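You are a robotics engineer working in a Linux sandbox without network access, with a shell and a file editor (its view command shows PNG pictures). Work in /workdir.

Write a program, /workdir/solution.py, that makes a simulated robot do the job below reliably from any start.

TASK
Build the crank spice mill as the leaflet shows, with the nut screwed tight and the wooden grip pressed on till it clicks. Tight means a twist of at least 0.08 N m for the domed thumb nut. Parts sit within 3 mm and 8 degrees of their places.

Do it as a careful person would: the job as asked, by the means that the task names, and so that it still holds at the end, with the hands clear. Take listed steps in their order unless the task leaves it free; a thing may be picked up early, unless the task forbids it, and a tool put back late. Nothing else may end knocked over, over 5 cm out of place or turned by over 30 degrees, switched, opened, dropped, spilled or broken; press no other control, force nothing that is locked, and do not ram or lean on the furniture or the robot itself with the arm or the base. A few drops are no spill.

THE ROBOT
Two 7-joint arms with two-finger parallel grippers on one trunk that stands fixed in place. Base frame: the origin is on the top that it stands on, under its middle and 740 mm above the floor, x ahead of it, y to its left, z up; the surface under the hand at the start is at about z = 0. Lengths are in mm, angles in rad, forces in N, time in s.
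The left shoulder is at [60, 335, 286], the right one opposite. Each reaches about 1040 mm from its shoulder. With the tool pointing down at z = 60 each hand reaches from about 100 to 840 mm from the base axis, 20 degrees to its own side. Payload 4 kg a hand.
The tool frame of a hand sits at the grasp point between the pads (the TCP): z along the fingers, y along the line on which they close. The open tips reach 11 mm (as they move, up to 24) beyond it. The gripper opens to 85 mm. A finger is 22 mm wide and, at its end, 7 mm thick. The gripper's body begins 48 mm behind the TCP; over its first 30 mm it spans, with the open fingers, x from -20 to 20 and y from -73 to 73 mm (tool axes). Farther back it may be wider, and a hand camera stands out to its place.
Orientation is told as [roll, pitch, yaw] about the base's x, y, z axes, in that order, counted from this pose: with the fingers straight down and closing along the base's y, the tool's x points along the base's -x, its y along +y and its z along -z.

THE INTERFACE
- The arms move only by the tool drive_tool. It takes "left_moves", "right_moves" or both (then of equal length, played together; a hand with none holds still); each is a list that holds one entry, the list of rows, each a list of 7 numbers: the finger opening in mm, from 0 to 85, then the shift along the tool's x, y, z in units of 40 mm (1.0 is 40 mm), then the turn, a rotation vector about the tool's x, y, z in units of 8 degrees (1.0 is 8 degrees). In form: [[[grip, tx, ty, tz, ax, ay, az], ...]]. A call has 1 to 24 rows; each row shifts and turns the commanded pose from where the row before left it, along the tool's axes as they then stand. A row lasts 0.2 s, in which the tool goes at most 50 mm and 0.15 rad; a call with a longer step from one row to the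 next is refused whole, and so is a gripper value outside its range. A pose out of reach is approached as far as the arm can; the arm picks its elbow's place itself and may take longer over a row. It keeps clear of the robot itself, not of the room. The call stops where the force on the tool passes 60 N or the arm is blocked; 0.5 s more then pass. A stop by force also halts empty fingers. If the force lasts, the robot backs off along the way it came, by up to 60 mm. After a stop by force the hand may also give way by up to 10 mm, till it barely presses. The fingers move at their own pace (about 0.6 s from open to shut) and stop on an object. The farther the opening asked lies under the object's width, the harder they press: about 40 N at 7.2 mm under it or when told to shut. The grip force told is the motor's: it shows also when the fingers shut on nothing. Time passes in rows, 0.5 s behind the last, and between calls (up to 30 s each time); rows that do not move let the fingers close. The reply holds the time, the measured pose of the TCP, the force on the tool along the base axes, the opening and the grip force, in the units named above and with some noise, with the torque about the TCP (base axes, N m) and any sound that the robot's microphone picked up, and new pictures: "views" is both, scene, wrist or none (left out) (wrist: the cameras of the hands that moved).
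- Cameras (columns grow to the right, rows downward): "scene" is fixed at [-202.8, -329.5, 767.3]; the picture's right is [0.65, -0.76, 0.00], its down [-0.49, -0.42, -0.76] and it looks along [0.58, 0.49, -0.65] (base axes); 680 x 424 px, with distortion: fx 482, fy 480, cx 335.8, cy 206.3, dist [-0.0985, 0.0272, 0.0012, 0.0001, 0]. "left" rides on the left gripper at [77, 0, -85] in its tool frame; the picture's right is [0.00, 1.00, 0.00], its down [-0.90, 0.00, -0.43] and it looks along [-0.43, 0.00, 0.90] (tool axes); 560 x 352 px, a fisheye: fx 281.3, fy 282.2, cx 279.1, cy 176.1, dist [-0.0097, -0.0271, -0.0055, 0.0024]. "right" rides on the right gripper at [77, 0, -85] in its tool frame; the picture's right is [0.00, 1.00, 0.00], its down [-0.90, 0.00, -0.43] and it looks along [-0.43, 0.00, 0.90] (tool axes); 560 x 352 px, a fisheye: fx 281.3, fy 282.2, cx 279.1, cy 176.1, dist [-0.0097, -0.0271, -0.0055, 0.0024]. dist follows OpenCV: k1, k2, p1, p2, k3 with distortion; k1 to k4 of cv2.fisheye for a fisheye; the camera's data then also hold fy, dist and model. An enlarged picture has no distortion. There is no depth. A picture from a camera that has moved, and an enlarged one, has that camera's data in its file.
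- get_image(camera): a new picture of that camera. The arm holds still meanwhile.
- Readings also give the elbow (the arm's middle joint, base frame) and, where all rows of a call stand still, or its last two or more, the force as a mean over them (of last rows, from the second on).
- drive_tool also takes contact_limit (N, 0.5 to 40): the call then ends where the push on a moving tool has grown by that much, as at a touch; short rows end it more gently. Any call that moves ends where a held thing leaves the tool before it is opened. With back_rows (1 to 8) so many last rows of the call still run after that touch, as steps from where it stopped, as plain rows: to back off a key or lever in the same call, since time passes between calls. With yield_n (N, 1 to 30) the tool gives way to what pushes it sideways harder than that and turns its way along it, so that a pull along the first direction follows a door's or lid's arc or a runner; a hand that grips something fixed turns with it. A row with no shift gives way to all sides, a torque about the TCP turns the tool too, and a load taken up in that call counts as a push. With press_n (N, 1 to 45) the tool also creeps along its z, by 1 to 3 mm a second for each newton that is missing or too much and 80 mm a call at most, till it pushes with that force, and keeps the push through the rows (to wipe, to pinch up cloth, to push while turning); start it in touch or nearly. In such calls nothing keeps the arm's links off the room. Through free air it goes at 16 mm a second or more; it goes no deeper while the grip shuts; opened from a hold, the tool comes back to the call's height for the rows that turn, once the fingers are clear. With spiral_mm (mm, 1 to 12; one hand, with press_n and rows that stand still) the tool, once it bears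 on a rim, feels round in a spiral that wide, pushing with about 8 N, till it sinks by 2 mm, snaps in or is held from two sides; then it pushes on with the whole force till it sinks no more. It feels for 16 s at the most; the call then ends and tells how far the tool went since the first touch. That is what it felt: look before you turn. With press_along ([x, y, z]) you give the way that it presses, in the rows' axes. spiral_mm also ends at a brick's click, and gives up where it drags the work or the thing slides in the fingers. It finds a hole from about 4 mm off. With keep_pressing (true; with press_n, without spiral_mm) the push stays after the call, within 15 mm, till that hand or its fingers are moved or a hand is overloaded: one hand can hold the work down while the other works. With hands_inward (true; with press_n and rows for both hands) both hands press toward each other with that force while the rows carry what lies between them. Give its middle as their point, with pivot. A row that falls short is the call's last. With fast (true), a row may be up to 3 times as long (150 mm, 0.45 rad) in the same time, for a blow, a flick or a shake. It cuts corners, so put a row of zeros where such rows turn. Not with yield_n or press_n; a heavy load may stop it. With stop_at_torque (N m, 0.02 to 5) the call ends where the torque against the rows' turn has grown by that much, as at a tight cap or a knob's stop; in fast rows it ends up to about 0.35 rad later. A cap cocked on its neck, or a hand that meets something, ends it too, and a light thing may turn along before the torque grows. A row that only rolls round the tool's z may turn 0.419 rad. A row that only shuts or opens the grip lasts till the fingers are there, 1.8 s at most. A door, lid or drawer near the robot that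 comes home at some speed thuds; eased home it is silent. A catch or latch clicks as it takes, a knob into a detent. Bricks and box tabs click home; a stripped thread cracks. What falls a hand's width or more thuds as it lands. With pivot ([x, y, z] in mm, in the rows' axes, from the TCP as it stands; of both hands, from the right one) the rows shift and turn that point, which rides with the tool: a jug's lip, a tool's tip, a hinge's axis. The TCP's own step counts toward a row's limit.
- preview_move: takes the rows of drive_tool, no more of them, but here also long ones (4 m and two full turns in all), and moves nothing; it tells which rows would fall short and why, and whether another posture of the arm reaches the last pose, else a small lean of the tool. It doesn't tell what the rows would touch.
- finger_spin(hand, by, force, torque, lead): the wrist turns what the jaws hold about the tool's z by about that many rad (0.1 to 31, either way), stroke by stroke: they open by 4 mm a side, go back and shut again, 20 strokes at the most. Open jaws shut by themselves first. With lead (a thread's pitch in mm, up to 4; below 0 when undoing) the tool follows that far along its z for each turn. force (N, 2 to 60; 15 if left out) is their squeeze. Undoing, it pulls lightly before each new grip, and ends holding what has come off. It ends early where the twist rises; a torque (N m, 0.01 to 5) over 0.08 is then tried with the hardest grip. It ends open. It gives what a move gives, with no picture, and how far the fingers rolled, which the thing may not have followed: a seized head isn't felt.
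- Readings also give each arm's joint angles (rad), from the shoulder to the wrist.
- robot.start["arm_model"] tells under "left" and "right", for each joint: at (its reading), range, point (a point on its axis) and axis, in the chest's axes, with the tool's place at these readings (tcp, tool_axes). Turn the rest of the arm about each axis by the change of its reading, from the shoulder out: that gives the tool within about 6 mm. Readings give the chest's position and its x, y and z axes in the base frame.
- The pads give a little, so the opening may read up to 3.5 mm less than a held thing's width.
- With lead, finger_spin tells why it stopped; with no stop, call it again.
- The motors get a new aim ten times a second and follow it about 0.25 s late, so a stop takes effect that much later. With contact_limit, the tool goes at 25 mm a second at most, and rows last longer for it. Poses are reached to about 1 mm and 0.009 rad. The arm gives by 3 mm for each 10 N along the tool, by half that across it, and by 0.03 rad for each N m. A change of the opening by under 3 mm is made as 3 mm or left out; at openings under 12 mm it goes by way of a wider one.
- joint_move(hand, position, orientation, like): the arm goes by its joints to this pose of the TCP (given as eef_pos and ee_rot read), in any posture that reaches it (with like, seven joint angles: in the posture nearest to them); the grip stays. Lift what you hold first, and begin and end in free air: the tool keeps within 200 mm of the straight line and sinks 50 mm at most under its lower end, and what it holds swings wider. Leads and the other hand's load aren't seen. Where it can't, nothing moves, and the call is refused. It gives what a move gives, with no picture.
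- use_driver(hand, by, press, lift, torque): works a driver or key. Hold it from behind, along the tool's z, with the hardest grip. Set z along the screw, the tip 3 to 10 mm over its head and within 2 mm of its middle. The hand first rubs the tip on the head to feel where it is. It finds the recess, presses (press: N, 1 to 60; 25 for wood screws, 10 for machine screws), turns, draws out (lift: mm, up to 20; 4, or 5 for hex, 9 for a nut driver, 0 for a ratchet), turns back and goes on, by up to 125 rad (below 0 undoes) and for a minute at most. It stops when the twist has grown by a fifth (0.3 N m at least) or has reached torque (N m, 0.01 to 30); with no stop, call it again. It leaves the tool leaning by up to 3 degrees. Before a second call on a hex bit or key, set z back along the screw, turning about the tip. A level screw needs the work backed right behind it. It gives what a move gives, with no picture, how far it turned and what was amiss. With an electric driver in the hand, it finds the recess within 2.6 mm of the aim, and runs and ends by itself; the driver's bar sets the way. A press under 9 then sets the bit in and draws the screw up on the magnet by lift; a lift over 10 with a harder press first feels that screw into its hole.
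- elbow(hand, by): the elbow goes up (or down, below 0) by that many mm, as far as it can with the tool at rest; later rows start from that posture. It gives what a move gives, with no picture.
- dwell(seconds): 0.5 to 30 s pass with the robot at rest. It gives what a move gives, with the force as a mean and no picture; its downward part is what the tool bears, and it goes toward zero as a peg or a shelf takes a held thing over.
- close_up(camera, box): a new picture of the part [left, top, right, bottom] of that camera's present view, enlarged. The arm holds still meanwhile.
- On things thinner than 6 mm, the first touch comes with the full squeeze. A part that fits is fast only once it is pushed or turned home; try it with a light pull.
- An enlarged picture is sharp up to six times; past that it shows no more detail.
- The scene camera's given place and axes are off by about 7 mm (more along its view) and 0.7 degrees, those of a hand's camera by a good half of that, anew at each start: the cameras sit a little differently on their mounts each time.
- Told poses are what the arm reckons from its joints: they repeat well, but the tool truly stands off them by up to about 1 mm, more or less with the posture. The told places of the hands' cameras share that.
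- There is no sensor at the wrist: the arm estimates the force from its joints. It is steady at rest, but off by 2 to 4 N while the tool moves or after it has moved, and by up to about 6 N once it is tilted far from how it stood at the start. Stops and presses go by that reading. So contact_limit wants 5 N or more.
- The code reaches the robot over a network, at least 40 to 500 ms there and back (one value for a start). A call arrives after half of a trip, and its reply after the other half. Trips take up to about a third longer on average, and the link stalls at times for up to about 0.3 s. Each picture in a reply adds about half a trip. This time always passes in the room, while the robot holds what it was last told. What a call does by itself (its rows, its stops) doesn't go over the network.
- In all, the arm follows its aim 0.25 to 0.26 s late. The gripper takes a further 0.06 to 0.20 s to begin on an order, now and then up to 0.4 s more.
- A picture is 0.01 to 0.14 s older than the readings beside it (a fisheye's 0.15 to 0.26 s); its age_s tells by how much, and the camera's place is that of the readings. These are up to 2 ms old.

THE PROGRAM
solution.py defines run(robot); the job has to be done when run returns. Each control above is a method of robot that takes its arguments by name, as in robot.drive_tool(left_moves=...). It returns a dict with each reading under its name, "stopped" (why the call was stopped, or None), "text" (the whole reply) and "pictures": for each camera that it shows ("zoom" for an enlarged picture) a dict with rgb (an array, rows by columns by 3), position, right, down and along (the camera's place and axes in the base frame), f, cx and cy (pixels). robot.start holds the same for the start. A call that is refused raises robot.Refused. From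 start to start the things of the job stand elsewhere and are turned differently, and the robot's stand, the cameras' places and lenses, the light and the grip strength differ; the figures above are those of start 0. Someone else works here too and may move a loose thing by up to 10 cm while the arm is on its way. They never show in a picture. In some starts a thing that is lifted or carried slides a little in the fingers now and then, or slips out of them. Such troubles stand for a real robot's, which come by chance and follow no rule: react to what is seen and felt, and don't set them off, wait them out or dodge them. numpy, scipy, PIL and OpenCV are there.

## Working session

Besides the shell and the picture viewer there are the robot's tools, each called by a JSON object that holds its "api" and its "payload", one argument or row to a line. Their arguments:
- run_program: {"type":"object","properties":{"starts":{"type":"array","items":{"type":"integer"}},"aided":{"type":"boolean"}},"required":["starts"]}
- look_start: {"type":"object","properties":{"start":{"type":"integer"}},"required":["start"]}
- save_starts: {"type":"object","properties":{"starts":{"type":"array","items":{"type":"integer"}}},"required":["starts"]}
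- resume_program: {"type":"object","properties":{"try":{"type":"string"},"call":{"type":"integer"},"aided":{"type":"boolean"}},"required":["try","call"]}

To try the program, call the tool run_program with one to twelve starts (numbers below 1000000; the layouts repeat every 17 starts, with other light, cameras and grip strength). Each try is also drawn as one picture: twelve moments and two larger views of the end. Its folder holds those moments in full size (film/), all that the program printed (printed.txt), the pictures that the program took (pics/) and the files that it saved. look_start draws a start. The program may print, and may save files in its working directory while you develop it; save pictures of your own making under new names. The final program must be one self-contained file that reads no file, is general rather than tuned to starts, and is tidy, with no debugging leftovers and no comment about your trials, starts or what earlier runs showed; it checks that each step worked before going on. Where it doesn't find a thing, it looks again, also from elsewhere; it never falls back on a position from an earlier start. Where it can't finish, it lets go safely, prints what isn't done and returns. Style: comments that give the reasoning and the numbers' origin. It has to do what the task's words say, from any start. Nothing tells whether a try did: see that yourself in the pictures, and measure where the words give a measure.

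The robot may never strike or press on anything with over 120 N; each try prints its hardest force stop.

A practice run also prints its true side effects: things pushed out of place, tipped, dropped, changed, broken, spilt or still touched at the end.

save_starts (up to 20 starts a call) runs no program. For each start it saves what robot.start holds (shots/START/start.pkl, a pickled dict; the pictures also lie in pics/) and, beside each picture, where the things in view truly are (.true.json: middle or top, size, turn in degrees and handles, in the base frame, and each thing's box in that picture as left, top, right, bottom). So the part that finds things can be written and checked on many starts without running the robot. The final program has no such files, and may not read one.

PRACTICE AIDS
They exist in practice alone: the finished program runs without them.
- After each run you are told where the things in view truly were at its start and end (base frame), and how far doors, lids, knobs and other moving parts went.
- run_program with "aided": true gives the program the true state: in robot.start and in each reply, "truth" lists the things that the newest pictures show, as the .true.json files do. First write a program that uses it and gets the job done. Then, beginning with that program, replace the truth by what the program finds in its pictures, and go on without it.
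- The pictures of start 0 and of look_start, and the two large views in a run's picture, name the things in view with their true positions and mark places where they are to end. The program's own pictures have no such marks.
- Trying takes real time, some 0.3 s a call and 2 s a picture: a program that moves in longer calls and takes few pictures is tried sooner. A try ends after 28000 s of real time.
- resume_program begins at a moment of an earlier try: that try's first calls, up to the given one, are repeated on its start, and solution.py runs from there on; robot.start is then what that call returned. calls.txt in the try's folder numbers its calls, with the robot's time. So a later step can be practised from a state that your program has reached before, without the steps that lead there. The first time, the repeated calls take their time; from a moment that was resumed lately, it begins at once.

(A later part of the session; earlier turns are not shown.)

```bash
cd /workdir; cat dev/p3_shape.py dev/p4_fit.py
```

```text
# ======================================================================================
# Shapes: solids that tell which of their edges a camera can see
# ======================================================================================

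SKIN = 0.25  # solids count as this much thinner, so that they don't hide their own edges


def line_edge(a, b, spacing):
    """Rows of (point, direction) along a straight edge, short of its corners."""
    a, b = np.array(a, float), np.array(b, float)
    count = max(2, int(np.linalg.norm(b - a) / spacing))
    points = a + np.outer((np.arange(count) + 0.5) / count, b - a)
    return np.hstack([points, np.tile(unit(b - a), (count, 1))])


def ring_edge(radius, height, count):
    angle = np.arange(count) * 2 * np.pi / count
    cos, sin, zero = np.cos(angle), np.sin(angle), np.zeros(count)
    return np.stack([radius * cos, radius * sin, zero + height, -sin, cos, zero], axis=1)


class Box:
    """A block, given by its extent along x, y and z."""

    def __init__(self, x, y, z):
        self.low, self.high = np.sort(np.array([x, y, z], float), axis=1).T

    def holds(self, points, skin=SKIN):
        inside = np.abs(points - (self.low + self.high) / 2) < (self.high - self.low) / 2 - skin
        return inside[..., 0] & inside[..., 1] & inside[..., 2]

    def distance(self, points):
        outside = np.maximum(self.low - points, points - self.high)
        return np.linalg.norm(np.maximum(outside, 0), axis=-1) + np.minimum(outside.max(-1), 0)

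    def crossed(self, points, eye):
        """Whether the block lies between each point and the eye."""
        ends = (np.array([self.low, self.high])[:, None] - points) / (eye - points + 1e-9)
        enter, leave = ends.min(axis=0).max(axis=-1), ends.max(axis=0).min(axis=-1)
        return (enter < leave) & (leave > 0) & (enter < 1)

    def edges(self, _eye, spacing):
        found = []
        for axis in range(3):
            for picks in ((0, 0), (0, 1), (1, 0), (1, 1)):
                a = np.where(np.insert(picks, axis, 0), self.high, self.low)
                b = np.where(np.insert(picks, axis, 1), self.high, self.low)
                found.append(line_edge(a, b, spacing))
        return np.vstack(found)

    def surface(self, spacing):
        ticks = [np.linspace(a, b, int(np.ceil((b - a) / spacing)) + 1)
                 for a, b in zip(self.low, self.high)]
        points = np.stack(np.meshgrid(*ticks), axis=-1).reshape(-1, 3)
        return points[~self.holds(points)]


class Lathe:
    """A turned solid: its section as (radius, height) corners, counter-clockwise."""

    GRID = 10  # cells to the mm in the table of what is inside

    def __init__(self, section):
        self.section = np.array(section, float)
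        self.origin = np.array([-1.0, self.section[:, 1].min() - 1])
        cells = np.round((self.section - self.origin) * self.GRID).astype(np.int32)
        cells[self.section[:, 0] == 0, 0] = 0
        filled = cv2.fillPoly(np.zeros(cells.max(axis=0)[::-1] + self.GRID, np.uint8), [cells], 1)
        self.depth = (cv2.distanceTransform(filled, cv2.DIST_L2, 3)
                      - cv2.distanceTransform(1 - filled, cv2.DIST_L2, 3)) / self.GRID

    def holds(self, points, skin=SKIN):
        column = (np.hypot(points[..., 0], points[..., 1]) - self.origin[0]) * self.GRID
        row = (points[..., 2] - self.origin[1]) * self.GRID
        return self.depth[np.clip(row, 0, self.depth.shape[0] - 1).astype(int),
                          np.clip(column, 0, self.depth.shape[1] - 1).astype(int)] > skin

    def edges(self, eye, spacing):
        """Sharp corners, and the outline where the surface turns away from the eye."""
        sides = np.roll(self.section, -1, axis=0) - self.section
        normals = unit(sides[:, ::-1] * [1, -1])
        found = []
        for k, (radius, height) in enumerate(self.section):
            if radius > 0:
                ring = ring_edge(radius, height, int(np.clip(2 * np.pi * radius / spacing, 16, 96)))
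                if normals[k - 1] @ normals[k] > np.cos(0.55):  # too blunt to show by itself
                    sight = np.stack([ring[:, :2] @ eye[:2] / radius - radius,
                                      eye[2] - ring[:, 2]], axis=1)
                    ring = ring[(sight @ normals[k - 1]) * (sight @ normals[k]) < 0]
                found.append(ring)
            outward, upward = normals[k]
            if outward > 0.05 and np.linalg.norm(sides[k]) > 1.5:
                cosine = (radius - upward * (eye[2] - height) / outward) / np.hypot(*eye[:2] + 1e-9)
                for sign in (-1, 1) if abs(cosine) < 0.97 else ():
                    ray = level(heading(eye) + sign * np.arccos(cosine))
                    far = self.section[k] + sides[k]
                    found.append(line_edge(radius * ray + height * UP, far[0] * ray + far[1] * UP,
                                           spacing))
        return np.vstack(found)

    def surface(self, spacing):
        rings = []
        for a, b in zip(self.section, np.roll(self.section, -1, axis=0)):
            for radius, height in np.linspace(a, b, int(np.linalg.norm(b - a) / spacing) + 2)[:-1]:
                rings.append(ring_edge(radius, height, int(2 * np.pi * radius / spacing) + 4))
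        return np.vstack(rings)[:, :3]


class Placed:
    """A solid that is shifted or turned within its shape."""

    def __init__(self, solid, place, rotation=None):
        self.solid, self.frame = solid, pose(rotation, place)

    def holds(self, points, skin=SKIN):
        return self.solid.holds(carry(inverse(self.frame), points), skin)

    def edges(self, eye, spacing):
        found = self.solid.edges(carry(inverse(self.frame), eye), spacing)
        return np.hstack([carry(self.frame, found[:, :3]), found[:, 3:] @ self.frame[:3, :3].T])

    def surface(self, spacing):
        return carry(self.frame, self.solid.surface(spacing))


class Shape:
    """Solids less hollows. `grain` is how far the real edges stray from these (mm)."""

    def __init__(self, solids, hollows=(), spacing=2.0, grain=0.15):
        self.solids, self.hollows = list(solids), list(hollows)
        self.spacing, self.grain = spacing, grain
        cloud = np.vstack([piece.surface(5.0) for piece in self.solids + self.hollows])
        self.cloud = cloud[self.holds(cloud, -SKIN) & ~self.holds(cloud)]
        self.low, self.high = self.cloud.min(axis=0), self.cloud.max(axis=0)
        self.middle = (self.low + self.high) / 2
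        self.reach = np.linalg.norm(self.cloud - self.middle, axis=1).max()

    def holds(self, points, skin=SKIN):
        inside = np.any([piece.holds(points, skin) for piece in self.solids], axis=0)
        for piece in self.hollows:
            inside &= ~piece.holds(points, -skin)
        return inside

    def hides(self, points, eye):
        """Whether the shape lies between each point and the eye (all in the shape's frame)."""
        sight = unit(eye - points)
        nearest = np.einsum("ij,ij->i", self.middle - points, sight)
        aside = np.linalg.norm(points + nearest[:, None] * sight - self.middle, axis=1)
        near = (aside < self.reach) & (nearest > -self.reach)
        steps = np.maximum(nearest[near] - self.reach, 0.5)[:, None] + np.linspace(
            0, 2 * self.reach, int(min(self.reach * 2.5, 90)))
        hidden = np.zeros(len(points), bool)
        hidden[near] = self.holds(points[near, None] + steps[..., None] * sight[near, None]).any(1)
        return hidden

    def edges(self, eye):
        """Rows of (point, direction) on the edges that show from the eye."""
        return self.edges_from(tuple(np.round(eye / 5) * 5 + 0.1))  # 5 mm change next to nothing

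    @functools.lru_cache(maxsize=400)
    def edges_from(self, eye):
        eye = np.array(eye)
        found = np.vstack([piece.edges(eye, self.spacing) for piece in self.solids + self.hollows])
        found = found[self.holds(found[:, :3], -SKIN) & ~self.holds(found[:, :3])]
        return found[~self.hides(found[:, :3], eye)]


def tip_reach(opening):
    """How far the fingertips stand beyond the TCP: they swing on links 57 mm long, from
    11 mm when open to 24 mm when nearly shut."""
    return np.sqrt(57.0 ** 2 - (opening / 2 - 6.5) ** 2) - 33.3


def gripper(opening):
    """The gripper as blocks in the tool's frame, measured in pictures from the other hand.
    First come the wrist, the block behind it and the camera, which its own camera can't see."""
    tip, half = tip_reach(opening), opening / 2
    blocks = [Box((-44, 44), (-44, 44), (-340, -98)), Box((-70, -35), (-19, 19), (-130, -83)),
              Box((35, 98), (-22, 22), (-130, -82)), Box((-20, 20), (-43, 43), (-100, -48))]
    links = np.linspace((half, half + 32, tip - 42), (0, 63 + 0.1 * opening, -70 - 0.3 * opening), 5)
    for side in (-1, 1):
        blocks += [Box((-11, 11), (side * half, side * (half + 7)), (tip - 38, tip)),
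                   Box((-8, 8), (side * half, side * (half + 14)), (tip - 45, tip - 6))]
        for lower, upper in zip(links, links[1:]):
            blocks.append(Box((-16, 16), (side * upper[0], side * max(lower[1], upper[1])),
                              (lower[2], upper[2])))
    return blocks
# ======================================================================================
# Fitting a shape to the edges in pictures
# ======================================================================================

SLIDE, SWIVEL, LIFT, TILT = (0, 1), (5,), (2,), (3, 4)  # the six freedoms, by their index
VIEW_SLACK = 0.35  # mm by which single views may disagree, as the told poses are a little off
MOUNT_SWAY = (5, 5, 5, 0.01, 0.01, 0.01)  # a hand camera's told place is off by 4 mm, 0.4 degrees


def tones(view):
    """The picture on a scale on which edges are about as strong in shade as in light."""
    if not hasattr(view, "tones"):
        view.tones = np.log(view.rgb.astype(np.float32) + 25)
    return view.tones


def visible_edges(shape, frame, view, others=()):
    """Points and directions (base frame) of the shape's edges that the view shows."""
    eye = view.camera[:3, 3]
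    edges = shape.edges(carry(inverse(frame), eye))
    points, directions = carry(frame, edges[:, :3]), edges[:, 3:] @ frame[:3, :3].T
    keep = view.shows(view.project(points), 4)
    keep &= np.linalg.norm(np.cross(directions, unit(points - eye)), axis=1) > 0.2
    if view.arm:
        local = carry(inverse(view.tool), points)
        for block in gripper(view.opening)[3:]:
            keep &= ~block.crossed(local, view.arm.mount[:3, 3])
    for other, place in others:
        into = inverse(place)
        keep &= ~other.hides(carry(into, points), carry(into, eye))
    return points[keep], directions[keep]


class Edges:
    """The steps in brightness or colour that a view shows across a set of model edges."""

    def __init__(self, view, points, directions, span):
        self.view, self.points = view, points
        pixels = view.project(points)
        along = unit(view.project(points + 0.2 * directions) - pixels)
        across = along[:, ::-1] * [1, -1]
        # How many pixels an edge moves across itself for a mm along each base axis.
        self.rate = np.stack([np.sum((view.project(points + axis) - pixels) * across, axis=1)
                              for axis in np.eye(3) * 0.1], axis=1) / 0.1
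        self.scale = np.linalg.norm(self.rate, axis=1) + 1e-6
        self.rate /= self.scale[:, None]
        reach = int(np.clip(span * np.median(self.scale), 4, 70)) + 3
        steps = np.arange(-reach, reach + 1)
        lines = pixels[:, None] + steps[None, :, None] * across[:, None]
        profile = sum(sample(tones(view), lines + side * along[:, None]) for side in (-2, 0, 2)) / 3
        slope = cv2.sepFilter2D(profile, -1, np.array([-1, -2, 0, 2, 1]) / 8, np.ones(1))
        strength = np.sqrt(np.mean(slope ** 2, axis=2)) * view.shows(lines)
        before, middle, after = strength[:, 1:-3], strength[:, 2:-2], strength[:, 3:-1]
        peak = (middle > before) & (middle >= after)
        fine = 0.5 * (before - after) / np.minimum(before - 2 * middle + after, -1e-9)
        self.offsets = (steps[2:-2] + np.where(peak, fine, 0)) / self.scale[:, None]
        # Grain and wood figure stay near 0.005 a pixel; real edges reach 0.03 and more.
        self.weights = peak * middle ** 2 / (middle ** 2 + 0.016 ** 2)

    def rates(self, pivot, axes):
        """How far each edge moves across itself for a shift along, and a turn about, the axes."""
        return np.hstack([self.rate @ axes, np.cross(self.points - pivot, self.rate) @ axes])

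    def match(self, moved, width):
        """For edges moved across by so many mm: the gap to the likeliest step, and its weight."""
        width = np.maximum(width, 0.7 / self.scale)[:, None]
        gaps = self.offsets - moved[:, None]
        likely = self.weights * np.exp(-0.5 * (gaps / width) ** 2)
        best = np.arange(len(gaps)), likely.argmax(axis=1)
        return gaps[best], likely[best]


class Fit:
    """A shape's fitted pose, with the share of its edges that each view bears out."""

    def __init__(self, frame, shares, counts):
        self.frame, self.shares = frame, np.array(shares)
        self.count = int(np.sum(counts))
        self.share = float(np.average(shares, weights=np.add(counts, 1e-6))) if shares else 0.0


def fit(shape, frame, views, free, doubt=2.0, others=(), axes=None, sway=None, calibrate=()):
    """Move a shape from a pose that is some `doubt` mm off until its edges meet those in the
    views. `free` lists the freedoms, along and about `axes` (the base's if left out); `sway`
    tells how far each may be expected to go (mm or rad). The camera mounts of the arms in
    `calibrate` are fitted as well."""
    axes = np.eye(3) if axes is None else axes
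    free = list(free)
    sway = np.array([20, 20, 20, 0.5, 0.5, 1.0] if sway is None else sway, float)[free]
    # The unknowns: the freedoms, six for each mount, and a small shift of each view.
    mounts = {arm: len(free) + 6 * k + np.arange(6) for k, arm in enumerate(calibrate)}
    kept = len(free) + 6 * len(mounts)
    stiffness = np.concatenate([sway, np.tile(MOUNT_SWAY, len(mounts)),
                                np.full(3 * len(views), VIEW_SLACK)]) ** -2.0
    total = np.zeros(len(stiffness))
    widths = [max(doubt * 0.55 ** k, shape.grain) for k in range(9)
              if doubt * 0.55 ** (k - 1) > shape.grain] + [shape.grain]
    shares, counts = [], []
    for width in widths:
        pivot = carry(frame, shape.middle)
        sets = []
        for k, view in enumerate(views):
            points, directions = visible_edges(shape, frame, view, others)
            if len(points) < 6:
                continue
            edges = Edges(view, points, directions, 3.5 * width + 1)
            effect = np.zeros((len(points), len(stiffness)))
            effect[:, :len(free)] = edges.rates(pivot, axes)[:, free]
            if view.arm in mounts:
                effect[:, mounts[view.arm]] = -edges.rates(view.camera[:3, 3], view.camera[:3, :3])
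            effect[:, kept + 3 * k:kept + 3 * k + 3] = edges.rate * (len(views) > 1)
            sets.append((edges, effect))
        taken = total * (np.arange(len(total)) < kept)  # what frame and mounts already hold
        for _ in range(6):
            normal, pull = np.diag(stiffness), -stiffness * total
            shares, counts = [], []
            for edges, effect in sets:
                gaps, weights = edges.match(effect @ (total - taken), width)
                shares.append(np.mean(weights))
                counts.append(len(weights))
                # Neighbouring points share their errors: about four count as one.
                weights = weights / (4 * np.maximum(width, 0.7 / edges.scale) ** 2)
                normal = normal + effect.T @ (effect * weights[:, None])
                pull = pull + effect.T @ (gaps * weights)
            total = total + np.linalg.solve(normal, pull)
        change, step = total - taken, np.zeros(6)
        step[free] = change[:len(free)]
        frame = pose(turn(axes @ step[3:]), pivot + axes @ step[:3]) @ shifted(frame, -pivot)
        for arm, columns in mounts.items():
            arm.mount = arm.mount @ pose(turn(change[columns[3:]]), change[columns[:3]])
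    return Fit(frame, shares, counts)
```

```bash
cd /workdir; cat dev/p5_arm.py dev/p6_parts.py
```

```text
# ======================================================================================
# Arms
# ======================================================================================

ROW_MM, ROW_RAD = 40.0, np.radians(8)  # the units of a row of drive_tool
MOST_ROWS = 24
UPPER_ARM, FOREARM, HAND = 421.0, 314.0, 310.0  # between the joints' points in arm_model
NOMINAL_MOUNT = pose(np.array([[0, -0.9024, -0.431], [1, 0, 0], [0, -0.431, 0.9024]]),
                     [77, 0, -85])
WIDE_OPEN = 85.0


class Rig:
    """The robot with its latest readings."""

    def __init__(self, robot):
        self.robot = robot
        self.reading = robot.start
        self.left, self.right = Arm(self, "left"), Arm(self, "right")
        self.arms = (self.left, self.right)
        self.heard = ""  # what the microphone picked up since this was last cleared

    def call(self, control, **arguments):
        try:
            self.reading = getattr(self.robot, control)(**arguments)
        except self.robot.Refused as refusal:
            raise Trouble(f"{control} was refused: {refusal}") from refusal
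        self.heard += "".join(line for line in self.reading["text"].splitlines()
                              if line.startswith("heard"))
        return self.reading

    def other(self, arm):
        return self.right if arm is self.left else self.left


class Arm:
    """One arm, its gripper and its camera."""

    def __init__(self, rig, side):
        self.rig, self.side = rig, side
        model = rig.robot.start["arm_model"][side]
        self.shoulder = np.add(rig.reading["chest position"], [*model["point"][0][:2], 0])
        # The left arm's turning joints count the other way round.
        self.mirror = np.where(np.arange(7) % 2, 1.0, np.sign(model["axis"][0][2]))
        self.mount = NOMINAL_MOUNT.copy()  # the camera in the tool's frame
        self.aim = self.pose  # rows count from the commanded pose, so it is kept track of
        self.opening = min(WIDE_OPEN, self.width)
        self.load = None  # the name of what it holds
        self.hold = None  # that thing's pose in the tool's frame

    def read(self, name):
        return np.array(self.rig.reading[f"{self.side}_{name}"], float)

    @property
    def pose(self):
        axes = Rotation.from_euler("xyz", self.read("ee_rot")).as_matrix() @ FINGERS_DOWN
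        return pose(axes, self.read("eef_pos"))

    @property
    def width(self):
        return float(self.read("grip_width"))

    # ---------------------------------------------------------------- reach

    def posture(self, tool):
        """The joint angles for a tool pose with the elbow straight up, as the right arm
        counts them, and the distance from shoulder to wrist. The last angle, the roll, is 0
        with the camera on the side away from the shoulder."""
        fingers = tool[:3, 2]
        span = tool[:3, 3] - HAND * fingers - self.shoulder
        stretch = np.linalg.norm(span)
        at_wrist, at_shoulder = (
            np.arccos(np.clip((stretch ** 2 + a ** 2 - b ** 2) / (2 * stretch * a), -1, 1))
            for a, b in ((FOREARM, UPPER_ARM), (UPPER_ARM, FOREARM)))
        sideways = level(heading(span) + np.pi / 2)
        forearm = turn(sideways * at_wrist) @ unit(span)
        hinge = unit(np.cross(forearm, fingers))
        hinge = hinge if hinge @ sideways >= 0 else -hinge
        return np.array([heading(span), angle_between(UP, span) - at_shoulder, 0.0,
                         at_wrist + at_shoulder, angle_about(-forearm, sideways, hinge),
                         angle_about(hinge, forearm, fingers),
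                         angle_about(-fingers, -hinge, tool[:3, 1])]), stretch

    def strain(self, tool):
        """0 well inside the joints' ranges, 1 or more at their ends. The elbow's range gives
        stretches of 244 to 735 mm; the wrist bends by 2.04 and rolls by 3.05 rad."""
        joints, stretch = self.posture(tool)
        return max(0.0, (310 - stretch) / 55, (stretch - 670) / 57, (abs(joints[5]) - 1.6) / 0.4,
                   (abs(joints[6]) - 2.1) / 0.7)

    def routes(self, start, goal):
        """Lists of poses from start to goal: straight or round the shoulder, with the hand
        turning either way."""
        a, b = start[:3, 3] - self.shoulder, goal[:3, 3] - self.shoulder
        short = wrap(heading(goal[:3, 1]) - heading(start[:3, 1]))
        for spin in (short, short - np.copysign(2 * np.pi, short)):
            unspun = pose(about_z(-spin) @ goal[:3, :3], goal[:3, 3])
            distance, angle = gap(start, unspun)
            shares = np.linspace(0, 1, int(max(distance / 30, (angle + abs(spin)) / 0.2)) + 2)[1:]
            for bow in (0.0, 0.5, 1.0):
                route = []
                for share in shares:
                    straight = blend(start, unspun, share)
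                    radius = (1 - share) * np.hypot(*a[:2]) + share * np.hypot(*b[:2])
                    arc = radius * level(heading(a) + share * wrap(heading(b) - heading(a)))
                    aside = (self.shoulder + arc - straight[:3, 3]) * [1, 1, 0]
                    route.append(pose(about_z(share * spin) @ straight[:3, :3],
                                      straight[:3, 3] + bow * aside))
                yield route

    # ---------------------------------------------------------------- moves

    def rows_to(self, goals, step, turn_step):
        """Rows, and the pose after each, that lead through the goals in straight lines."""
        rows, here = [], self.aim
        for goal in goals:
            distance, angle = gap(here, goal)
            count = int(max(1, np.ceil(distance / step), np.ceil(angle / turn_step)))
            start = here
            for k in range(1, count + 1):
                there = blend(start, goal, k / count)
                change = inverse(here) @ there
                numbers = [self.opening, *change[:3, 3] / ROW_MM,
                           *turn_vector(change[:3, :3]) / ROW_RAD]
                rows.append(([float(number) for number in numbers], there))
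                here = there
        return rows

    def drive(self, *goals, step=35.0, turn_step=0.13, rest=0, **options):
        """Go through the goals; `rest` rows more let the arm come to a stand. Returns why
        the move was stopped, or None."""
        rows = self.rows_to(list(goals) + [goals[-1]] * rest, step, turn_step)
        for first in range(0, len(rows), MOST_ROWS):
            part = rows[first:first + MOST_ROWS]
            moves = {f"{self.side}_moves": [[row for row, _ in part]]}
            stopped = self.rig.call("drive_tool", **moves, **options)["stopped"]
            self.aim = part[-1][1]
            if stopped:
                self.aim = self.pose
                return stopped
        return None

    def go(self, *goals, **options):
        """A move through free air, which has to arrive."""
        self.arrived(goals[-1], self.drive(*goals, **options))

    def arrived(self, goal, stopped):
        distance, angle = gap(self.pose, goal)
        if stopped or distance > 5 or angle > 0.04:
            self.aim = self.pose
            raise Trouble(f"the {self.side} hand fell {distance:.0f} mm and {angle:.2f} rad "
                          f"short ({stopped or 'out of reach'})")

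    def settle(self, goal, within=0.25, tries=5):
        """The joints stick by up to 1 mm; the readings show that, so aim off against it."""
        for _ in range(tries):
            distance, angle = gap(self.pose, goal)
            if distance < within and angle < 0.006:
                return
            here = self.pose
            axes = blend(pose(), pose(goal[:3, :3] @ here[:3, :3].T), 0.7)[:3, :3]
            self.drive(pose(axes @ self.aim[:3, :3],
                            self.aim[:3, 3] + 0.7 * (goal[:3, 3] - here[:3, 3])), rest=1)

    def swing(self, goal):
        """Go by the joints, and arrive with the elbow straight up."""
        like = self.posture(goal)[0] * self.mirror
        angles = Rotation.from_matrix(goal[:3, :3] @ FINGERS_DOWN).as_euler("xyz")
        stopped = self.rig.call("joint_move", hand=self.side, position=goal[:3, 3].tolist(),
                                orientation=angles.tolist(), like=like.tolist())["stopped"]
        self.aim = goal
        self.arrived(goal, stopped)

    def jaws(self, opening):
        self.opening = float(np.clip(opening, 0, WIDE_OPEN))
        self.drive(self.aim)

    # ---------------------------------------------------------------- looks

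    def snap(self):
        return View(self.rig.robot.get_image(camera=self.side)["pictures"][self.side], self)

    def zoom(self, points):
        """An enlarged picture of the patch that holds these points."""
        whole = View(self.rig.robot.start["pictures"][self.side], self)
        pixels = whole.project(points)
        low, high = pixels.min(axis=0), pixels.max(axis=0)
        half = max(np.max(high - low) / 2, 32)  # a smaller patch would show no more detail
        corners = np.clip((low + high) / 2 + [[-half], [half]], 0, whole.size)
        if np.min(corners[1] - corners[0]) < 24:
            return self.snap()
        box = np.round(corners).astype(int).ravel().tolist()
        return View(self.rig.robot.close_up(camera=self.side, box=box)["pictures"]["zoom"], self)

    def looking_at(self, point, distance, yaw, slant, lean=0.0):
        """The tool pose from which the camera sees a point from that far, along a line that
        is `slant` off the vertical."""
        axes = downward(yaw, lean)
        sight = np.sin(slant) * level(yaw) - np.cos(slant) * UP
        return pose(axes, point - distance * sight - axes @ self.mount[:3, 3])




# ======================================================================================
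# The things on the bench. All sizes were measured in enlarged pictures. A thing's frame
# stands in the middle of its foot, with z up.
# ======================================================================================

def square(half, low, high):
    return Box((-half, half), (-half, half), (low, high))


def rod(radius, low, high, chamfer=0.0):
    top = [(radius, high - chamfer), (radius - chamfer, high)] if chamfer else [(radius, high)]
    return Lathe([(0, low), (radius, low), *top, (0, high)])


def washer(radius, height):
    """A part that slides on the 8 mm shaft: a 9 mm hole and chamfers of 1 mm."""
    return Lathe([(4.5, 1), (5.5, 0), (radius - 1, 0), (radius, 1), (radius, height - 1),
                  (radius - 1, height), (5.5, height), (4.5, height - 1)])


def tray(width, rim):
    return Shape([Box((-width / 2, width / 2), (-150, 150), (0, rim))],
                 [Box((5 - width / 2, width / 2 - 5), (-145, 145), (TRAY_FLOOR, rim))],
                 spacing=8.0, grain=1.0)


TRAY_FLOOR = 4.0
KNOB = Lathe([(0, 7.6), (3.7, 7.6), (3.7, 16), (6, 16), (7.8, 18), (7.8, 24), (6, 26), (0, 26)])
SHAPES = {
    # The drawer's opening is on the body's -y side.
    "body": Shape([square(62, 0, 12), square(50, 12, 76), square(54, 76, 86)],
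                  [rod(20.4, 76, 86), Box((-40, 40), (-50, 40), (12, 47.4)), square(40, 47.4, 76)],
                  spacing=3.0),
    # The drawer's frame stands at the back face of its front plate; it slides in along y.
    "drawer": Shape([Box((-39, 39), (0, 86), (0, 31.4)), Box((-43.8, 43.8), (-7.6, 0), (0, 38.8)),
                     Placed(KNOB, [0, 0, 20], turn([np.pi / 2, 0, 0]))],
                    [Box((-35.2, 35.2), (0, 82), (4, 31.4))], spacing=3.0, grain=0.3),
    "ring burr": Shape([Lathe([(15, 0), (19.8, 0), (19.8, 18), (26, 18), (26, 29.2), (25.2, 30),
                               (15.8, 30), (15, 29.2)])]),
    "spindle": Shape([rod(3, 0, 10), Lathe([(0, 10), (13.3, 10), (13.3, 18), (5.5, 39), (0, 39)]),
                      rod(4, 39, 125.5, 1), square(2.95, 125.5, 135.8), rod(2.5, 135.8, 146.6, 1)]),
    "hopper": Shape([Lathe([(27, 0), (29.8, 0), (29.8, 11.5), (46, 39.5), (46, 49.2), (45.2, 50),
                            (43.7, 50), (43.7, 40), (27, 12)])], spacing=3.0),
    "cover": Shape([Lathe([(4.5, 0), (42, 0), (42, 6), (46, 6), (46, 8), (12, 14.2), (12, 25.2),
                           (11.2, 26), (5.3, 26), (4.5, 25.2)])], spacing=3.0),
    "collar": Shape([washer(9, 12)], spacing=1.0),
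    "setting ring": Shape([washer(17.6, 10)], spacing=1.5, grain=0.25),
    # The crank's frame stands under its eye, with x toward the pin.
    "crank": Shape([square(8.9, 0, 8), Box((8.9, 85.8), (-5.8, 5.8), (0.3, 5.7)),
                    Placed(Lathe([(0, 5.7), (3, 5.7), (3, 22), (1.9, 24), (0, 24)]), [78, 0, 0])],
                   [square(3.4, 0, 8)], spacing=1.5, grain=0.2),
    "nut": Shape([Lathe([(0, 0), (11.6, 0), (11.6, 11.5), (11.1, 12.5), (9, 17.3), (5, 20), (0, 20)])],
                 spacing=1.0, grain=0.25),
    "grip": Shape([Lathe([(0, 0), (8.8, 0), (13, 8.4), (14, 19.4), (13.1, 26.4), (8, 32), (0, 33)])],
                  spacing=1.5, grain=0.25),
    "burr tray": tray(230, 16),
    "crank tray": tray(200, 13),
    # The leaflet's frame stands under the middle of its lower edge; it leans back along y.
    "leaflet": Shape([Placed(Box((-210, 210), (0, 3), (0, 297)), [0, 0, 0], turn([-0.47, 0, 0]))],
                     spacing=10.0, grain=1.5),
}
```

```bash
cd /workdir; cat dev/off.py dev/layouts.py dev/exp.py dev/x0.py dev/dbg.py dev/sheet.py dev/pr.sh; ls runs; ls runs/021*/ | head -30; cat shots/0/pics/*scene.true.json | head -120
```

```text
"""offline helpers"""
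import sys,pickle,os,time,glob,json,types
sys.path.insert(0,'/workdir/dev')
from mont import mont
for _f in sorted(glob.glob('/workdir/dev/p[0-9]*_*.py')): exec(compile(open(_f).read(),_f,'exec'))
np.set_printoptions(suppress=True,precision=2,linewidth=200)
class FakeArm:
    def __init__(s,side): s.side=side; s.mount=NOMINAL_MOUNT.copy()
def thaw(d,arms):
    rgb=cv2.imdecode(np.frombuffer(d['png'],np.uint8),1); t=d['told']
    pic=dict(rgb=rgb,f=d['focal'][0],fy=d['focal'][1],cx=d['centre'][0],cy=d['centre'][1],model=d['lens'],dist=d['dist'],right=t[:3,0],down=t[:3,1],along=t[:3,2],position=t[:3,3])
    a=arms.get(d['side'])
    if a: a.pose=d['tool']; a.width=d['opening']
    v=View(pic,a); v.tag=d['tag']; v.side=d['side']; v.used_mount=d['mount']; return v
def load(path):
    arms={s:FakeArm(s) for s in('left','right')}
    return [thaw(d,arms) for d in pickle.load(open(path,'rb'))],arms
def overlay(v,shape,frame,others=(),gamma=.7,im=None,col=(0,255,0)):
    if im is None: im=np.uint8(255*(v.rgb[:,:,::-1]/255.)**gamma).copy()
    p,d=visible_edges(shape,frame,v,others)
    for q in v.project(p): cv2.circle(im,tuple(np.int32(q*16)),14,col,-1,cv2.LINE_AA,4)
    return im
def section(v,frame,rr,zz,s=12,gamma=.7,step=5):
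    """picture warped onto the plane through the frame's z axis that faces the camera (or a given heading)"""
    e=carry(inverse(frame),v.camera[:3,3]); side=level(heading(e)+np.pi/2)
    return plane(v,frame,np.zeros(3),side,UP,(-rr,rr),zz,s,gamma,step)
def plane(v,frame,o,a,b,ar,br,s=12,gamma=.7,step=5):
    A,B=np.meshgrid(np.arange(ar[0],ar[1],1/s),np.arange(br[1],br[0],-1/s))
    im=sample(v.rgb,v.project(carry(frame,np.array(o)+A[...,None]*np.array(a)+B[...,None]*np.array(b))))[:,:,::-1]
    im=np.uint8(255*(im/255.)**gamma).copy()
    for x in range(int(np.ceil(ar[0]/step)*step),int(ar[1]),step):
        c=int(round((x-ar[0])*s)); im[::3,c]=(0,255,0) if x%(2*step) else (255,255,0)
        if x%(2*step)==0: cv2.putText(im,str(x),(c+2,12),0,.42,(0,0,255),1)
    for y in range(int(np.ceil(br[0]/step)*step),int(br[1]),step):
        r=min(im.shape[0]-1,int(round((br[1]-y)*s))); im[r,::3]=(0,255,0) if y%(2*step) else (255,255,0)
        if y%(2*step)==0: cv2.putText(im,str(y),(2,r-2),0,.42,(0,0,255),1)
    return im
def hcat(ims):
    h=max(i.shape[0] for i in ims); return np.hstack([np.pad(i,((0,h-i.shape[0]),(0,4),(0,0))) for i in ims])
def vcat(ims):
    w=max(i.shape[1] for i in ims); return np.vstack([np.pad(i,((0,4),(0,w-i.shape[1]),(0,0))) for i in ims])
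def desc(F): return f"{F[:3,3]} {np.degrees(Rotation.from_matrix(F[:3,:3]).as_euler('xyz'))}"
def load2(run):
    V,arms=load(sorted(glob.glob(f'/workdir/runs/{run}*'))[-1]+'/D.pkl')
    for v in V:
        if v.arm: v.arm.mount=v.used_mount
    return V,arms
NAMES={'body':'mill body','drawer':'grounds drawer','ring burr':'ring burr','spindle':'burr spindle','hopper':'brass hopper','cover':'hopper cover','collar':'spacer collar','setting ring':'setting ring','crank':'crank arm','nut':'domed thumb nut','grip':'crank grip','burr tray':'burr tray','crank tray':'crank tray','leaflet':'leaflet'}
def true_frame(name,t):
    R=about_z(np.radians(t['yaw'])); sh=SHAPES[name]
    return pose(R,np.array(t['centre'])-R@sh.middle)
def survey_data(s):
    d=glob.glob(f'/workdir/runs/0[12]*_start{s}')[0]; V,arms=load(d+'/D.pkl'); T=pickle.load(open(d+'/T.pkl','rb'))
    from layouts import truths
    T={**{k:v for k,v in truths(s%17).items()},**T}
    return V,arms,{n:T[k] for n,k in NAMES.items()}
def calibrated(s):
    V,arms,T=survey_data(s); M=pickle.load(open('/workdir/dev/M.pkl','rb'))[s]
    for k,a in arms.items(): a.mount=M[k]
    return V,arms,T
import json,glob,numpy as np,cv2,pickle
def truths(s):
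    T={}
    for f in glob.glob(f'/workdir/shots/{s}/pics/*.true.json'):
        for t in json.load(open(f))['things']: T[t['name']]=t
    return T
if __name__=='__main__':
    ims=[]
    for s in range(17):
        T=truths(s); k=.3; im=np.full((230,400,3),255,np.uint8)
        P=lambda x,y:(int(210-y*k),int(215-x*k))
        for y in(335,-335): cv2.circle(im,P(60,y),int(250*k),(200,200,255),1); cv2.circle(im,P(60,y),4,(0,0,255),-1)
        cv2.circle(im,P(0,0),5,(0,0,0),-1)
        for n,t in T.items():
            c=t['centre']; a=np.radians(t['yaw']); R=np.array([[np.cos(a),-np.sin(a)],[np.sin(a),np.cos(a)]])
            q=np.array([[1,1],[1,-1],[-1,-1],[-1,1]])*np.array(t['size'][:2])/2@R.T+c[:2]
            col={'crank arm':(0,0,255),'crank grip':(0,140,255),'ring burr':(255,0,0),'mill body':(0,60,120)}.get(n,(90,90,90))
            cv2.polylines(im,[np.array([P(*p) for p in q])],True,col,1)
            if n in('mill body','grounds drawer'): cv2.line(im,P(*c[:2]),P(*(c[:2]+R@[0,-80])),(0,160,0),1)
            if n=='crank arm': cv2.circle(im,P(*(c[:2]+R@[39,0])),2,col,-1)
        cv2.putText(im,str(s),(4,16),0,.6,(0,0,0),1); cv2.rectangle(im,(0,0),(399,229),(0,0,0),1); ims.append(im)
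        print(s,len(T),'leaflet',T['leaflet']['centre'],T['leaflet']['yaw'],'body',T['mill body']['centre'][:2],T['mill body']['yaw'],'tilts',{n:t['tilt'] for n,t in T.items() if t['tilt']>2 and n!='leaflet'},'crank',T.get('crank arm',{}).get('foot_top_z'))
    ims+=[np.full_like(ims[0],255)]*3
    cv2.imwrite('/tmp/a.png',np.vstack([np.hstack(ims[i:i+4]) for i in range(0,20,4)]))
def J(a): return np.round(a.read('joint angles')*a.mirror,2)
def move(a,goal,h=0):
    h=max(h,a.aim[2,3],goal[2,3]); s=shifted(a.aim,UP*(h-a.aim[2,3])); g=shifted(goal,UP*(h-goal[2,3]))
    r=min(a.routes(s,g),key=lambda r:max(a.strain(p) for p in r)+len(r)*.001)
    a.go(s,*r,goal,rest=2); j=J(a)
    if abs(j[2]*np.sin(j[1]))>.25:
        p=a.pose; a.rig.call('elbow',hand=a.side,by=300)
def run(robot):
    rig=Rig(robot); L,R=rig.arms
    T={t['name']:t for t in robot.start['truth'] if t['centre'][2]<300}; pickle.dump(T,open('T.pkl','wb'))
    for c in('scene','left','right'): keep(View(robot.start['pictures'][c],{'left':L,'right':R}.get(c)),'start')
    c=np.array(T['mill body']['centre'])*[1,1,0]
    park={}
    for a,y in((L,max(c[1]+380,420)),(R,min(c[1]-330,-335))):
        p=np.array([330,y,250.]); park[a]=pose(downward(heading(p-a.shoulder)+np.pi),p)
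        low=pose(a.aim[:3,:3],[*a.aim[:2,3],250]); a.go(low,pose(a.aim[:3,:3],[min(low[0,3],400),low[1,3],250]))
    for a in sorted(rig.arms,key=lambda a:gap(a.aim,park[a])[0]): a.swing(park[a]); print(a.side,J(a))
    for a in rig.arms:
        side=1 if a is L else -1
        out=heading(c-a.shoulder)+np.pi
        for roll,d,sl in((0,300,.3),(1.5,290,.1),(1.5,180,.35),(0,175,.15),(-1.5,180,.35),(-1.5,340,.55)):
            g=a.looking_at(c+UP*43,d,out+roll,sl)
            if a.strain(g)>.9: print('skip',roll,d,a.strain(g)); continue
            move(a,g); keep(a.zoom(ball(c+UP*43,95)),'cal')
            if d>250: keep(a.snap(),'survey')
        for x,dy in((440,230),(200,120),(200,330),(380,400)):
            p=np.array([x,c[1]+side*dy,0]); out=heading(p-a.shoulder)+np.pi
            C=[(a.strain(g)+.3*abs(sl-.2)+.05*abs(roll)+max(0,g[0,3]-470)/50+max(0,200-np.hypot(*(g[:2,3]-a.shoulder[:2])))/50+max(0,200-np.hypot(*g[:2,3]))/50+max(0,park[R][1,3]-60-g[1,3])/50,g) for roll in np.arange(-2,2.1,.5) for sl in(0,.2,.4,.6) for g in[a.looking_at(p,335/np.cos(sl),out+roll,sl)]]
            g=min(C,key=lambda k:k[0])[1]; move(a,g); keep(a.snap(),'survey')
        move(a,park[a]); keep(a.snap(),'survey')

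M0={'left': [[-0.00664, -0.9023, -0.43115, 78.91759], [0.99997, -0.00383, -0.00737, -4.02634], [0.005, -0.43119, 0.9023, -84.57169], [0.0, 0.0, 0.0, 1.0]], 'right': [[0.00492, -0.90446, -0.42663, 75.29078], [0.99999, 0.00414, 0.00277, 3.80689], [-0.00074, -0.42664, 0.90447, -86.34743], [0.0, 0.0, 0.0, 1.0]]}
D=[]
def desc(F): return f"{F[:3,3]} {np.degrees(Rotation.from_matrix(F[:3,:3]).as_euler('xyz'))}"
def keep(v,tag):
    if v is not None:
        D.append(freeze(v,tag)); pickle.dump(D,open('D.pkl','wb'))
    return v
def setup(robot):
    if 'arm_model' not in robot.start:
        robot.start['arm_model']={s:dict(point=[[60,330*k,0]],axis=[[0,0,-k]]) for s,k in(('left',1),('right',-1))}
    if not all(s in robot.start.get('pictures',{}) for s in('left','right')):
        robot.start['pictures']={s:robot.get_image(camera=s)['pictures'][s] for s in('left','right')}
    rig=Rig(robot)
    for a in rig.arms: a.mount=pose(Rotation.from_matrix(np.array(M0[a.side])[:3,:3]).as_matrix(),np.array(M0[a.side])[:3,3])
    return rig
def measure(a,name,F,yaw,free,slants=(.05,.5),d=220,h=200,shape=None,others=(),doubt=2):
    sh=shape or SHAPES[name]; c=carry(F,sh.middle); V=[]
    for k,sl in enumerate(slants):
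        a.travel(a.looking_at(c,d,yaw,sl),h if k==0 else 0); V.append(keep(a.zoom(ball(c,sh.reach+8)),name))
    f=fit(sh,F,V,free,doubt,others); print('measure',name,desc(f.frame),f.shares); return f.frame
def inhand(a,name,G,free=(0,1),shape=None):
    sh=shape or SHAPES[name]; F=a.pose@G; v=keep(a.zoom(ball(carry(F,sh.middle),sh.reach+4)),'held '+name)
    f=fit(sh,F,[v],free,1.5,axes=a.pose[:3,:3]); G2=inverse(a.pose)@f.frame
    print('inhand',name,desc(inverse(G)@G2),f.shares); return G2
def watch(a,c,r,tag): keep(a.zoom(ball(c,r)),tag)
def truth(rig,*names):
    for t in rig.robot.get_image(camera='right')['truth']:
        if any(n in t['name'] for n in names): print('   truth',t['name'],t['centre'],t['yaw'],t['tilt'],t['foot_top_z'])
def take(a,tool,opening,tag,up=60,squeeze=0):
    a.jaws(opening); a.travel(shifted(tool,UP*up)); a.go(shifted(tool,UP*12),rest=1); a.settle(shifted(tool,UP*12))
    print(a.drive(shifted(a.aim,-UP*12),step=4,contact_limit=8,rest=1)); a.settle(tool); show(a,tag+' down')
    a.jaws(squeeze); show(a,tag+' shut')
def lower(a,by,tag,step=1.5,limit=6):
    r=a.drive(shifted(a.aim,-UP*by),step=step,contact_limit=limit,rest=2); show(a,tag); return r
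TIP=Shape([rod(4,100,125.5,1), square(2.95,125.5,135.8), rod(2.5,135.8,146.6,1)],spacing=.6)
def thread_on(a,w,name,G,top,seat,yaw,c,step=1.5):
    """hover, measure tip, lower"""
    sh=SHAPES[name]; Ry=about_z(yaw-heading((a.pose@G)[:3,0])+heading(-a.pose[:3,0]))
    P=pose(Ry@(a.pose@G)[:3,:3],top); P=pose(turn_onto(P[:3,2],UP)@P[:3,:3],top+UP*4)
    goal=P@inverse(G)
    a.travel(shifted(goal,level(yaw)*(sh.high[0]*.5+8)+UP*6)); G=inhand(a,name,G)
    F=pose(about_z(np.radians(-81)),top-UP*146.6); v=keep(a.zoom(ball(top-UP*12,22)),'tip')
    f=fit(TIP,F,[v],SLIDE+SWIVEL,1.5,others=[(sh,a.pose@G)]); print('tip',desc(f.frame),f.shares)
    P[:2,3]=f.frame[:2,3]; goal=P@inverse(G)
    a.go(goal,rest=1); a.settle(goal); watch(w,top,40,'w')
    d=top[2]+4-seat
    if not lower(a,d-4,name+' mid',step=2.5): lower(a,6,name+' in',step=1)
    print('foot',(a.pose@G)[:3,3]); watch(w,top-UP*30,70,'w')
def tr(rig,name):
    return [t for t in rig.robot.get_image(camera='right')['truth'] if name in t['name']][0]
def brief(r): print(' | '.join(l for l in r['text'].split('\n') if not l.startswith(('left_','right_','chest'))))

import pickle
np.set_printoptions(suppress=True,precision=2,linewidth=200)
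def show(a,tag=''):
    l=a.rig.reading; h=a.side
    print(tag,h[0],'t',l['time'],'pos',l[h+'_eef_pos'],'lag',np.round(a.pose[:3,3]-a.aim[:3,3],1),'rot',l[h+'_ee_rot'],'F',l[h+'_force'],'T',l[h+'_wrist_torque'],'w',l[h+'_grip_width'],'gf',l[h+'_grasp_force'],'J',np.round(l[h+'_joint angles'],2),'stop',l['stopped'])
def freeze(v,tag=None):
    ok,b=cv2.imencode('.png',v.rgb)
    return dict(tag=tag,png=b.tobytes(),focal=v.focal,centre=v.centre,lens=v.lens,dist=v.dist,told=v.told,side=v.arm.side if v.arm else None,tool=v.tool,opening=v.opening,mount=v.arm.mount.copy() if v.arm else None)
def ball(c,r): return np.array(c,float)+r*np.vstack([np.eye(3),-np.eye(3)])
"""python3 dev/sheet.py run tagprefix cols size [first last] -> /tmp/a.png"""
exec(open('/workdir/dev/off.py').read())
run=sorted(glob.glob(f'/workdir/runs/{sys.argv[1]}*'))[-1]
V,arms=load(run+'/D.pkl'); ims=[]
tags=sys.argv[2].split(',')
for i,v in enumerate(V):
    if any(v.tag.startswith(t) for t in tags):
        im=np.uint8(255*(v.rgb[:,:,::-1]/255.)**.7).copy(); cv2.putText(im,f'{i} {v.tag}',(4,22),0,.8,(0,0,255),2); ims.append(im)
if len(sys.argv)>5: ims=ims[int(sys.argv[5]):int(sys.argv[6])]
mont(ims,'/tmp/a.png',int(sys.argv[3]),int(sys.argv[4]))
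# print the newest (or given) run's output, shortened
d=${1:-$(ls -d /workdir/runs/* | tail -1)}; echo $d; sed -e 's/ J \[[^]]*\]//' -e 's/ stop None//' $d/printed.txt | cut -c1-${2:-230}
002_start0
003_start0
004_start0
005_start0
006_start1
007_start0
008_start0
009_start0
010_start0
011_start0
012_start0
013_start0
014_start0
015_start0
016_start0
017_start0
018_start0
019_start17
019_start18
019_start22
020_start19
020_start20
020_start21
020_start23
020_start24
020_start25
020_start26
021_start27
021_start28
021_start29
021_start30
021_start31
021_start32
021_start33
runs/021_start27/:
D.pkl
T.pkl
calls.txt
film
film.png
pics
printed.txt
solution.py

runs/021_start28/:
D.pkl
T.pkl
calls.txt
film
film.png
pics
printed.txt
solution.py

runs/021_start29/:
D.pkl
T.pkl
calls.txt
film
film.png
pics
printed.txt
solution.py

{"time_s": 0.0, "things": [{"name": "mill body", "centre": [433.0, 171.0, 43.0], "size": [125.0, 125.0, 86.0], "yaw": -81.0, "tilt": 0, "foot_top_z": [0.0, 86.0], "box": [311, 180, 384, 255]}, {"name": "grounds drawer", "centre": [266.0, 397.0, 24.0], "size": [88.0, 112.0, 39.0], "yaw": -94.0, "tilt": 0, "foot_top_z": [4.0, 43.0], "box": [202, 193, 257, 237]}, {"name": "ring burr", "centre": [274.0, 537.0, 19.0], "size": [52.0, 52.0, 30.0], "yaw": 164.0, "tilt": 0, "foot_top_z": [4.0, 34.0], "box": [182, 178, 205, 199]}, {"name": "burr spindle", "centre": [445.0, 384.0, 78.0], "size": [28.0, 28.0, 147.0], "yaw": -94.0, "tilt": 0, "foot_top_z": [5.0, 152.0], "box": [281, 139, 292, 187]}, {"name": "brass hopper", "centre": [383.0, 489.0, 29.0], "size": [92.0, 92.0, 50.0], "yaw": -94.0, "tilt": 0, "foot_top_z": [4.0, 54.0], "box": [220, 156, 257, 189]}, {"name": "hopper cover", "centre": [260.0, 6.0, 17.0], "size": [92.0, 92.0, 26.0], "yaw": -94.0, "tilt":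 0, "foot_top_z": [4.0, 30.0], "box": [332, 290, 380, 329]}, {"name": "spacer collar", "centre": [367.0, 25.0, 10.0], "size": [18.0, 18.0, 12.0], "yaw": -94.0, "tilt": 0, "foot_top_z": [4.0, 16.0], "box": [377, 269, 386, 279]}, {"name": "setting ring", "centre": [363.0, -30.0, 9.0], "size": [36.0, 36.0, 10.0], "yaw": -94.0, "tilt": 0, "foot_top_z": [4.0, 14.0], "box": [393, 280, 411, 297]}, {"name": "crank arm", "centre": [490.0, -120.0, 22.0], "size": [95.0, 18.0, 24.0], "yaw": -68.0, "tilt": 23, "foot_top_z": [-1.0, 45.0], "box": [449, 262, 478, 279]}, {"name": "domed thumb nut", "centre": [360.0, -88.0, 14.0], "size": [24.0, 24.0, 20.0], "yaw": -94.0, "tilt": 0, "foot_top_z": [4.0, 24.0], "box": [419, 297, 432, 311]}, {"name": "crank grip", "centre": [226.0, -95.0, 21.0], "size": [28.0, 28.0, 33.0], "yaw": -46.0, "tilt": 0, "foot_top_z": [4.0, 37.0], "box": [380, 339, 396, 357]}, {"name": "crank tray", "centre": [338.0, -29.0, 7.0], "size": [200.0, 300.0, 13.0], "yaw": -94.0, "tilt": 0, "foot_top_z": [0.0, 13.0], "box": [307, 235, 476, 374]}, {"name": "burr tray", "centre": [349.0, 441.0, 8.0], "size": [230.0, 300.0, 16.0], "yaw": -94.0, "tilt": 0, "foot_top_z": [0.0, 16.0], "box": [175, 153, 316, 249]}, {"name": "leaflet", "centre": [624.0, 164.0, 133.0], "size": [420.0, 193.0, 265.0], "yaw": -90.0, "tilt": 0, "foot_top_z": [0.0, 265.0], "box": [312, 64, 508, 250]}]}
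```

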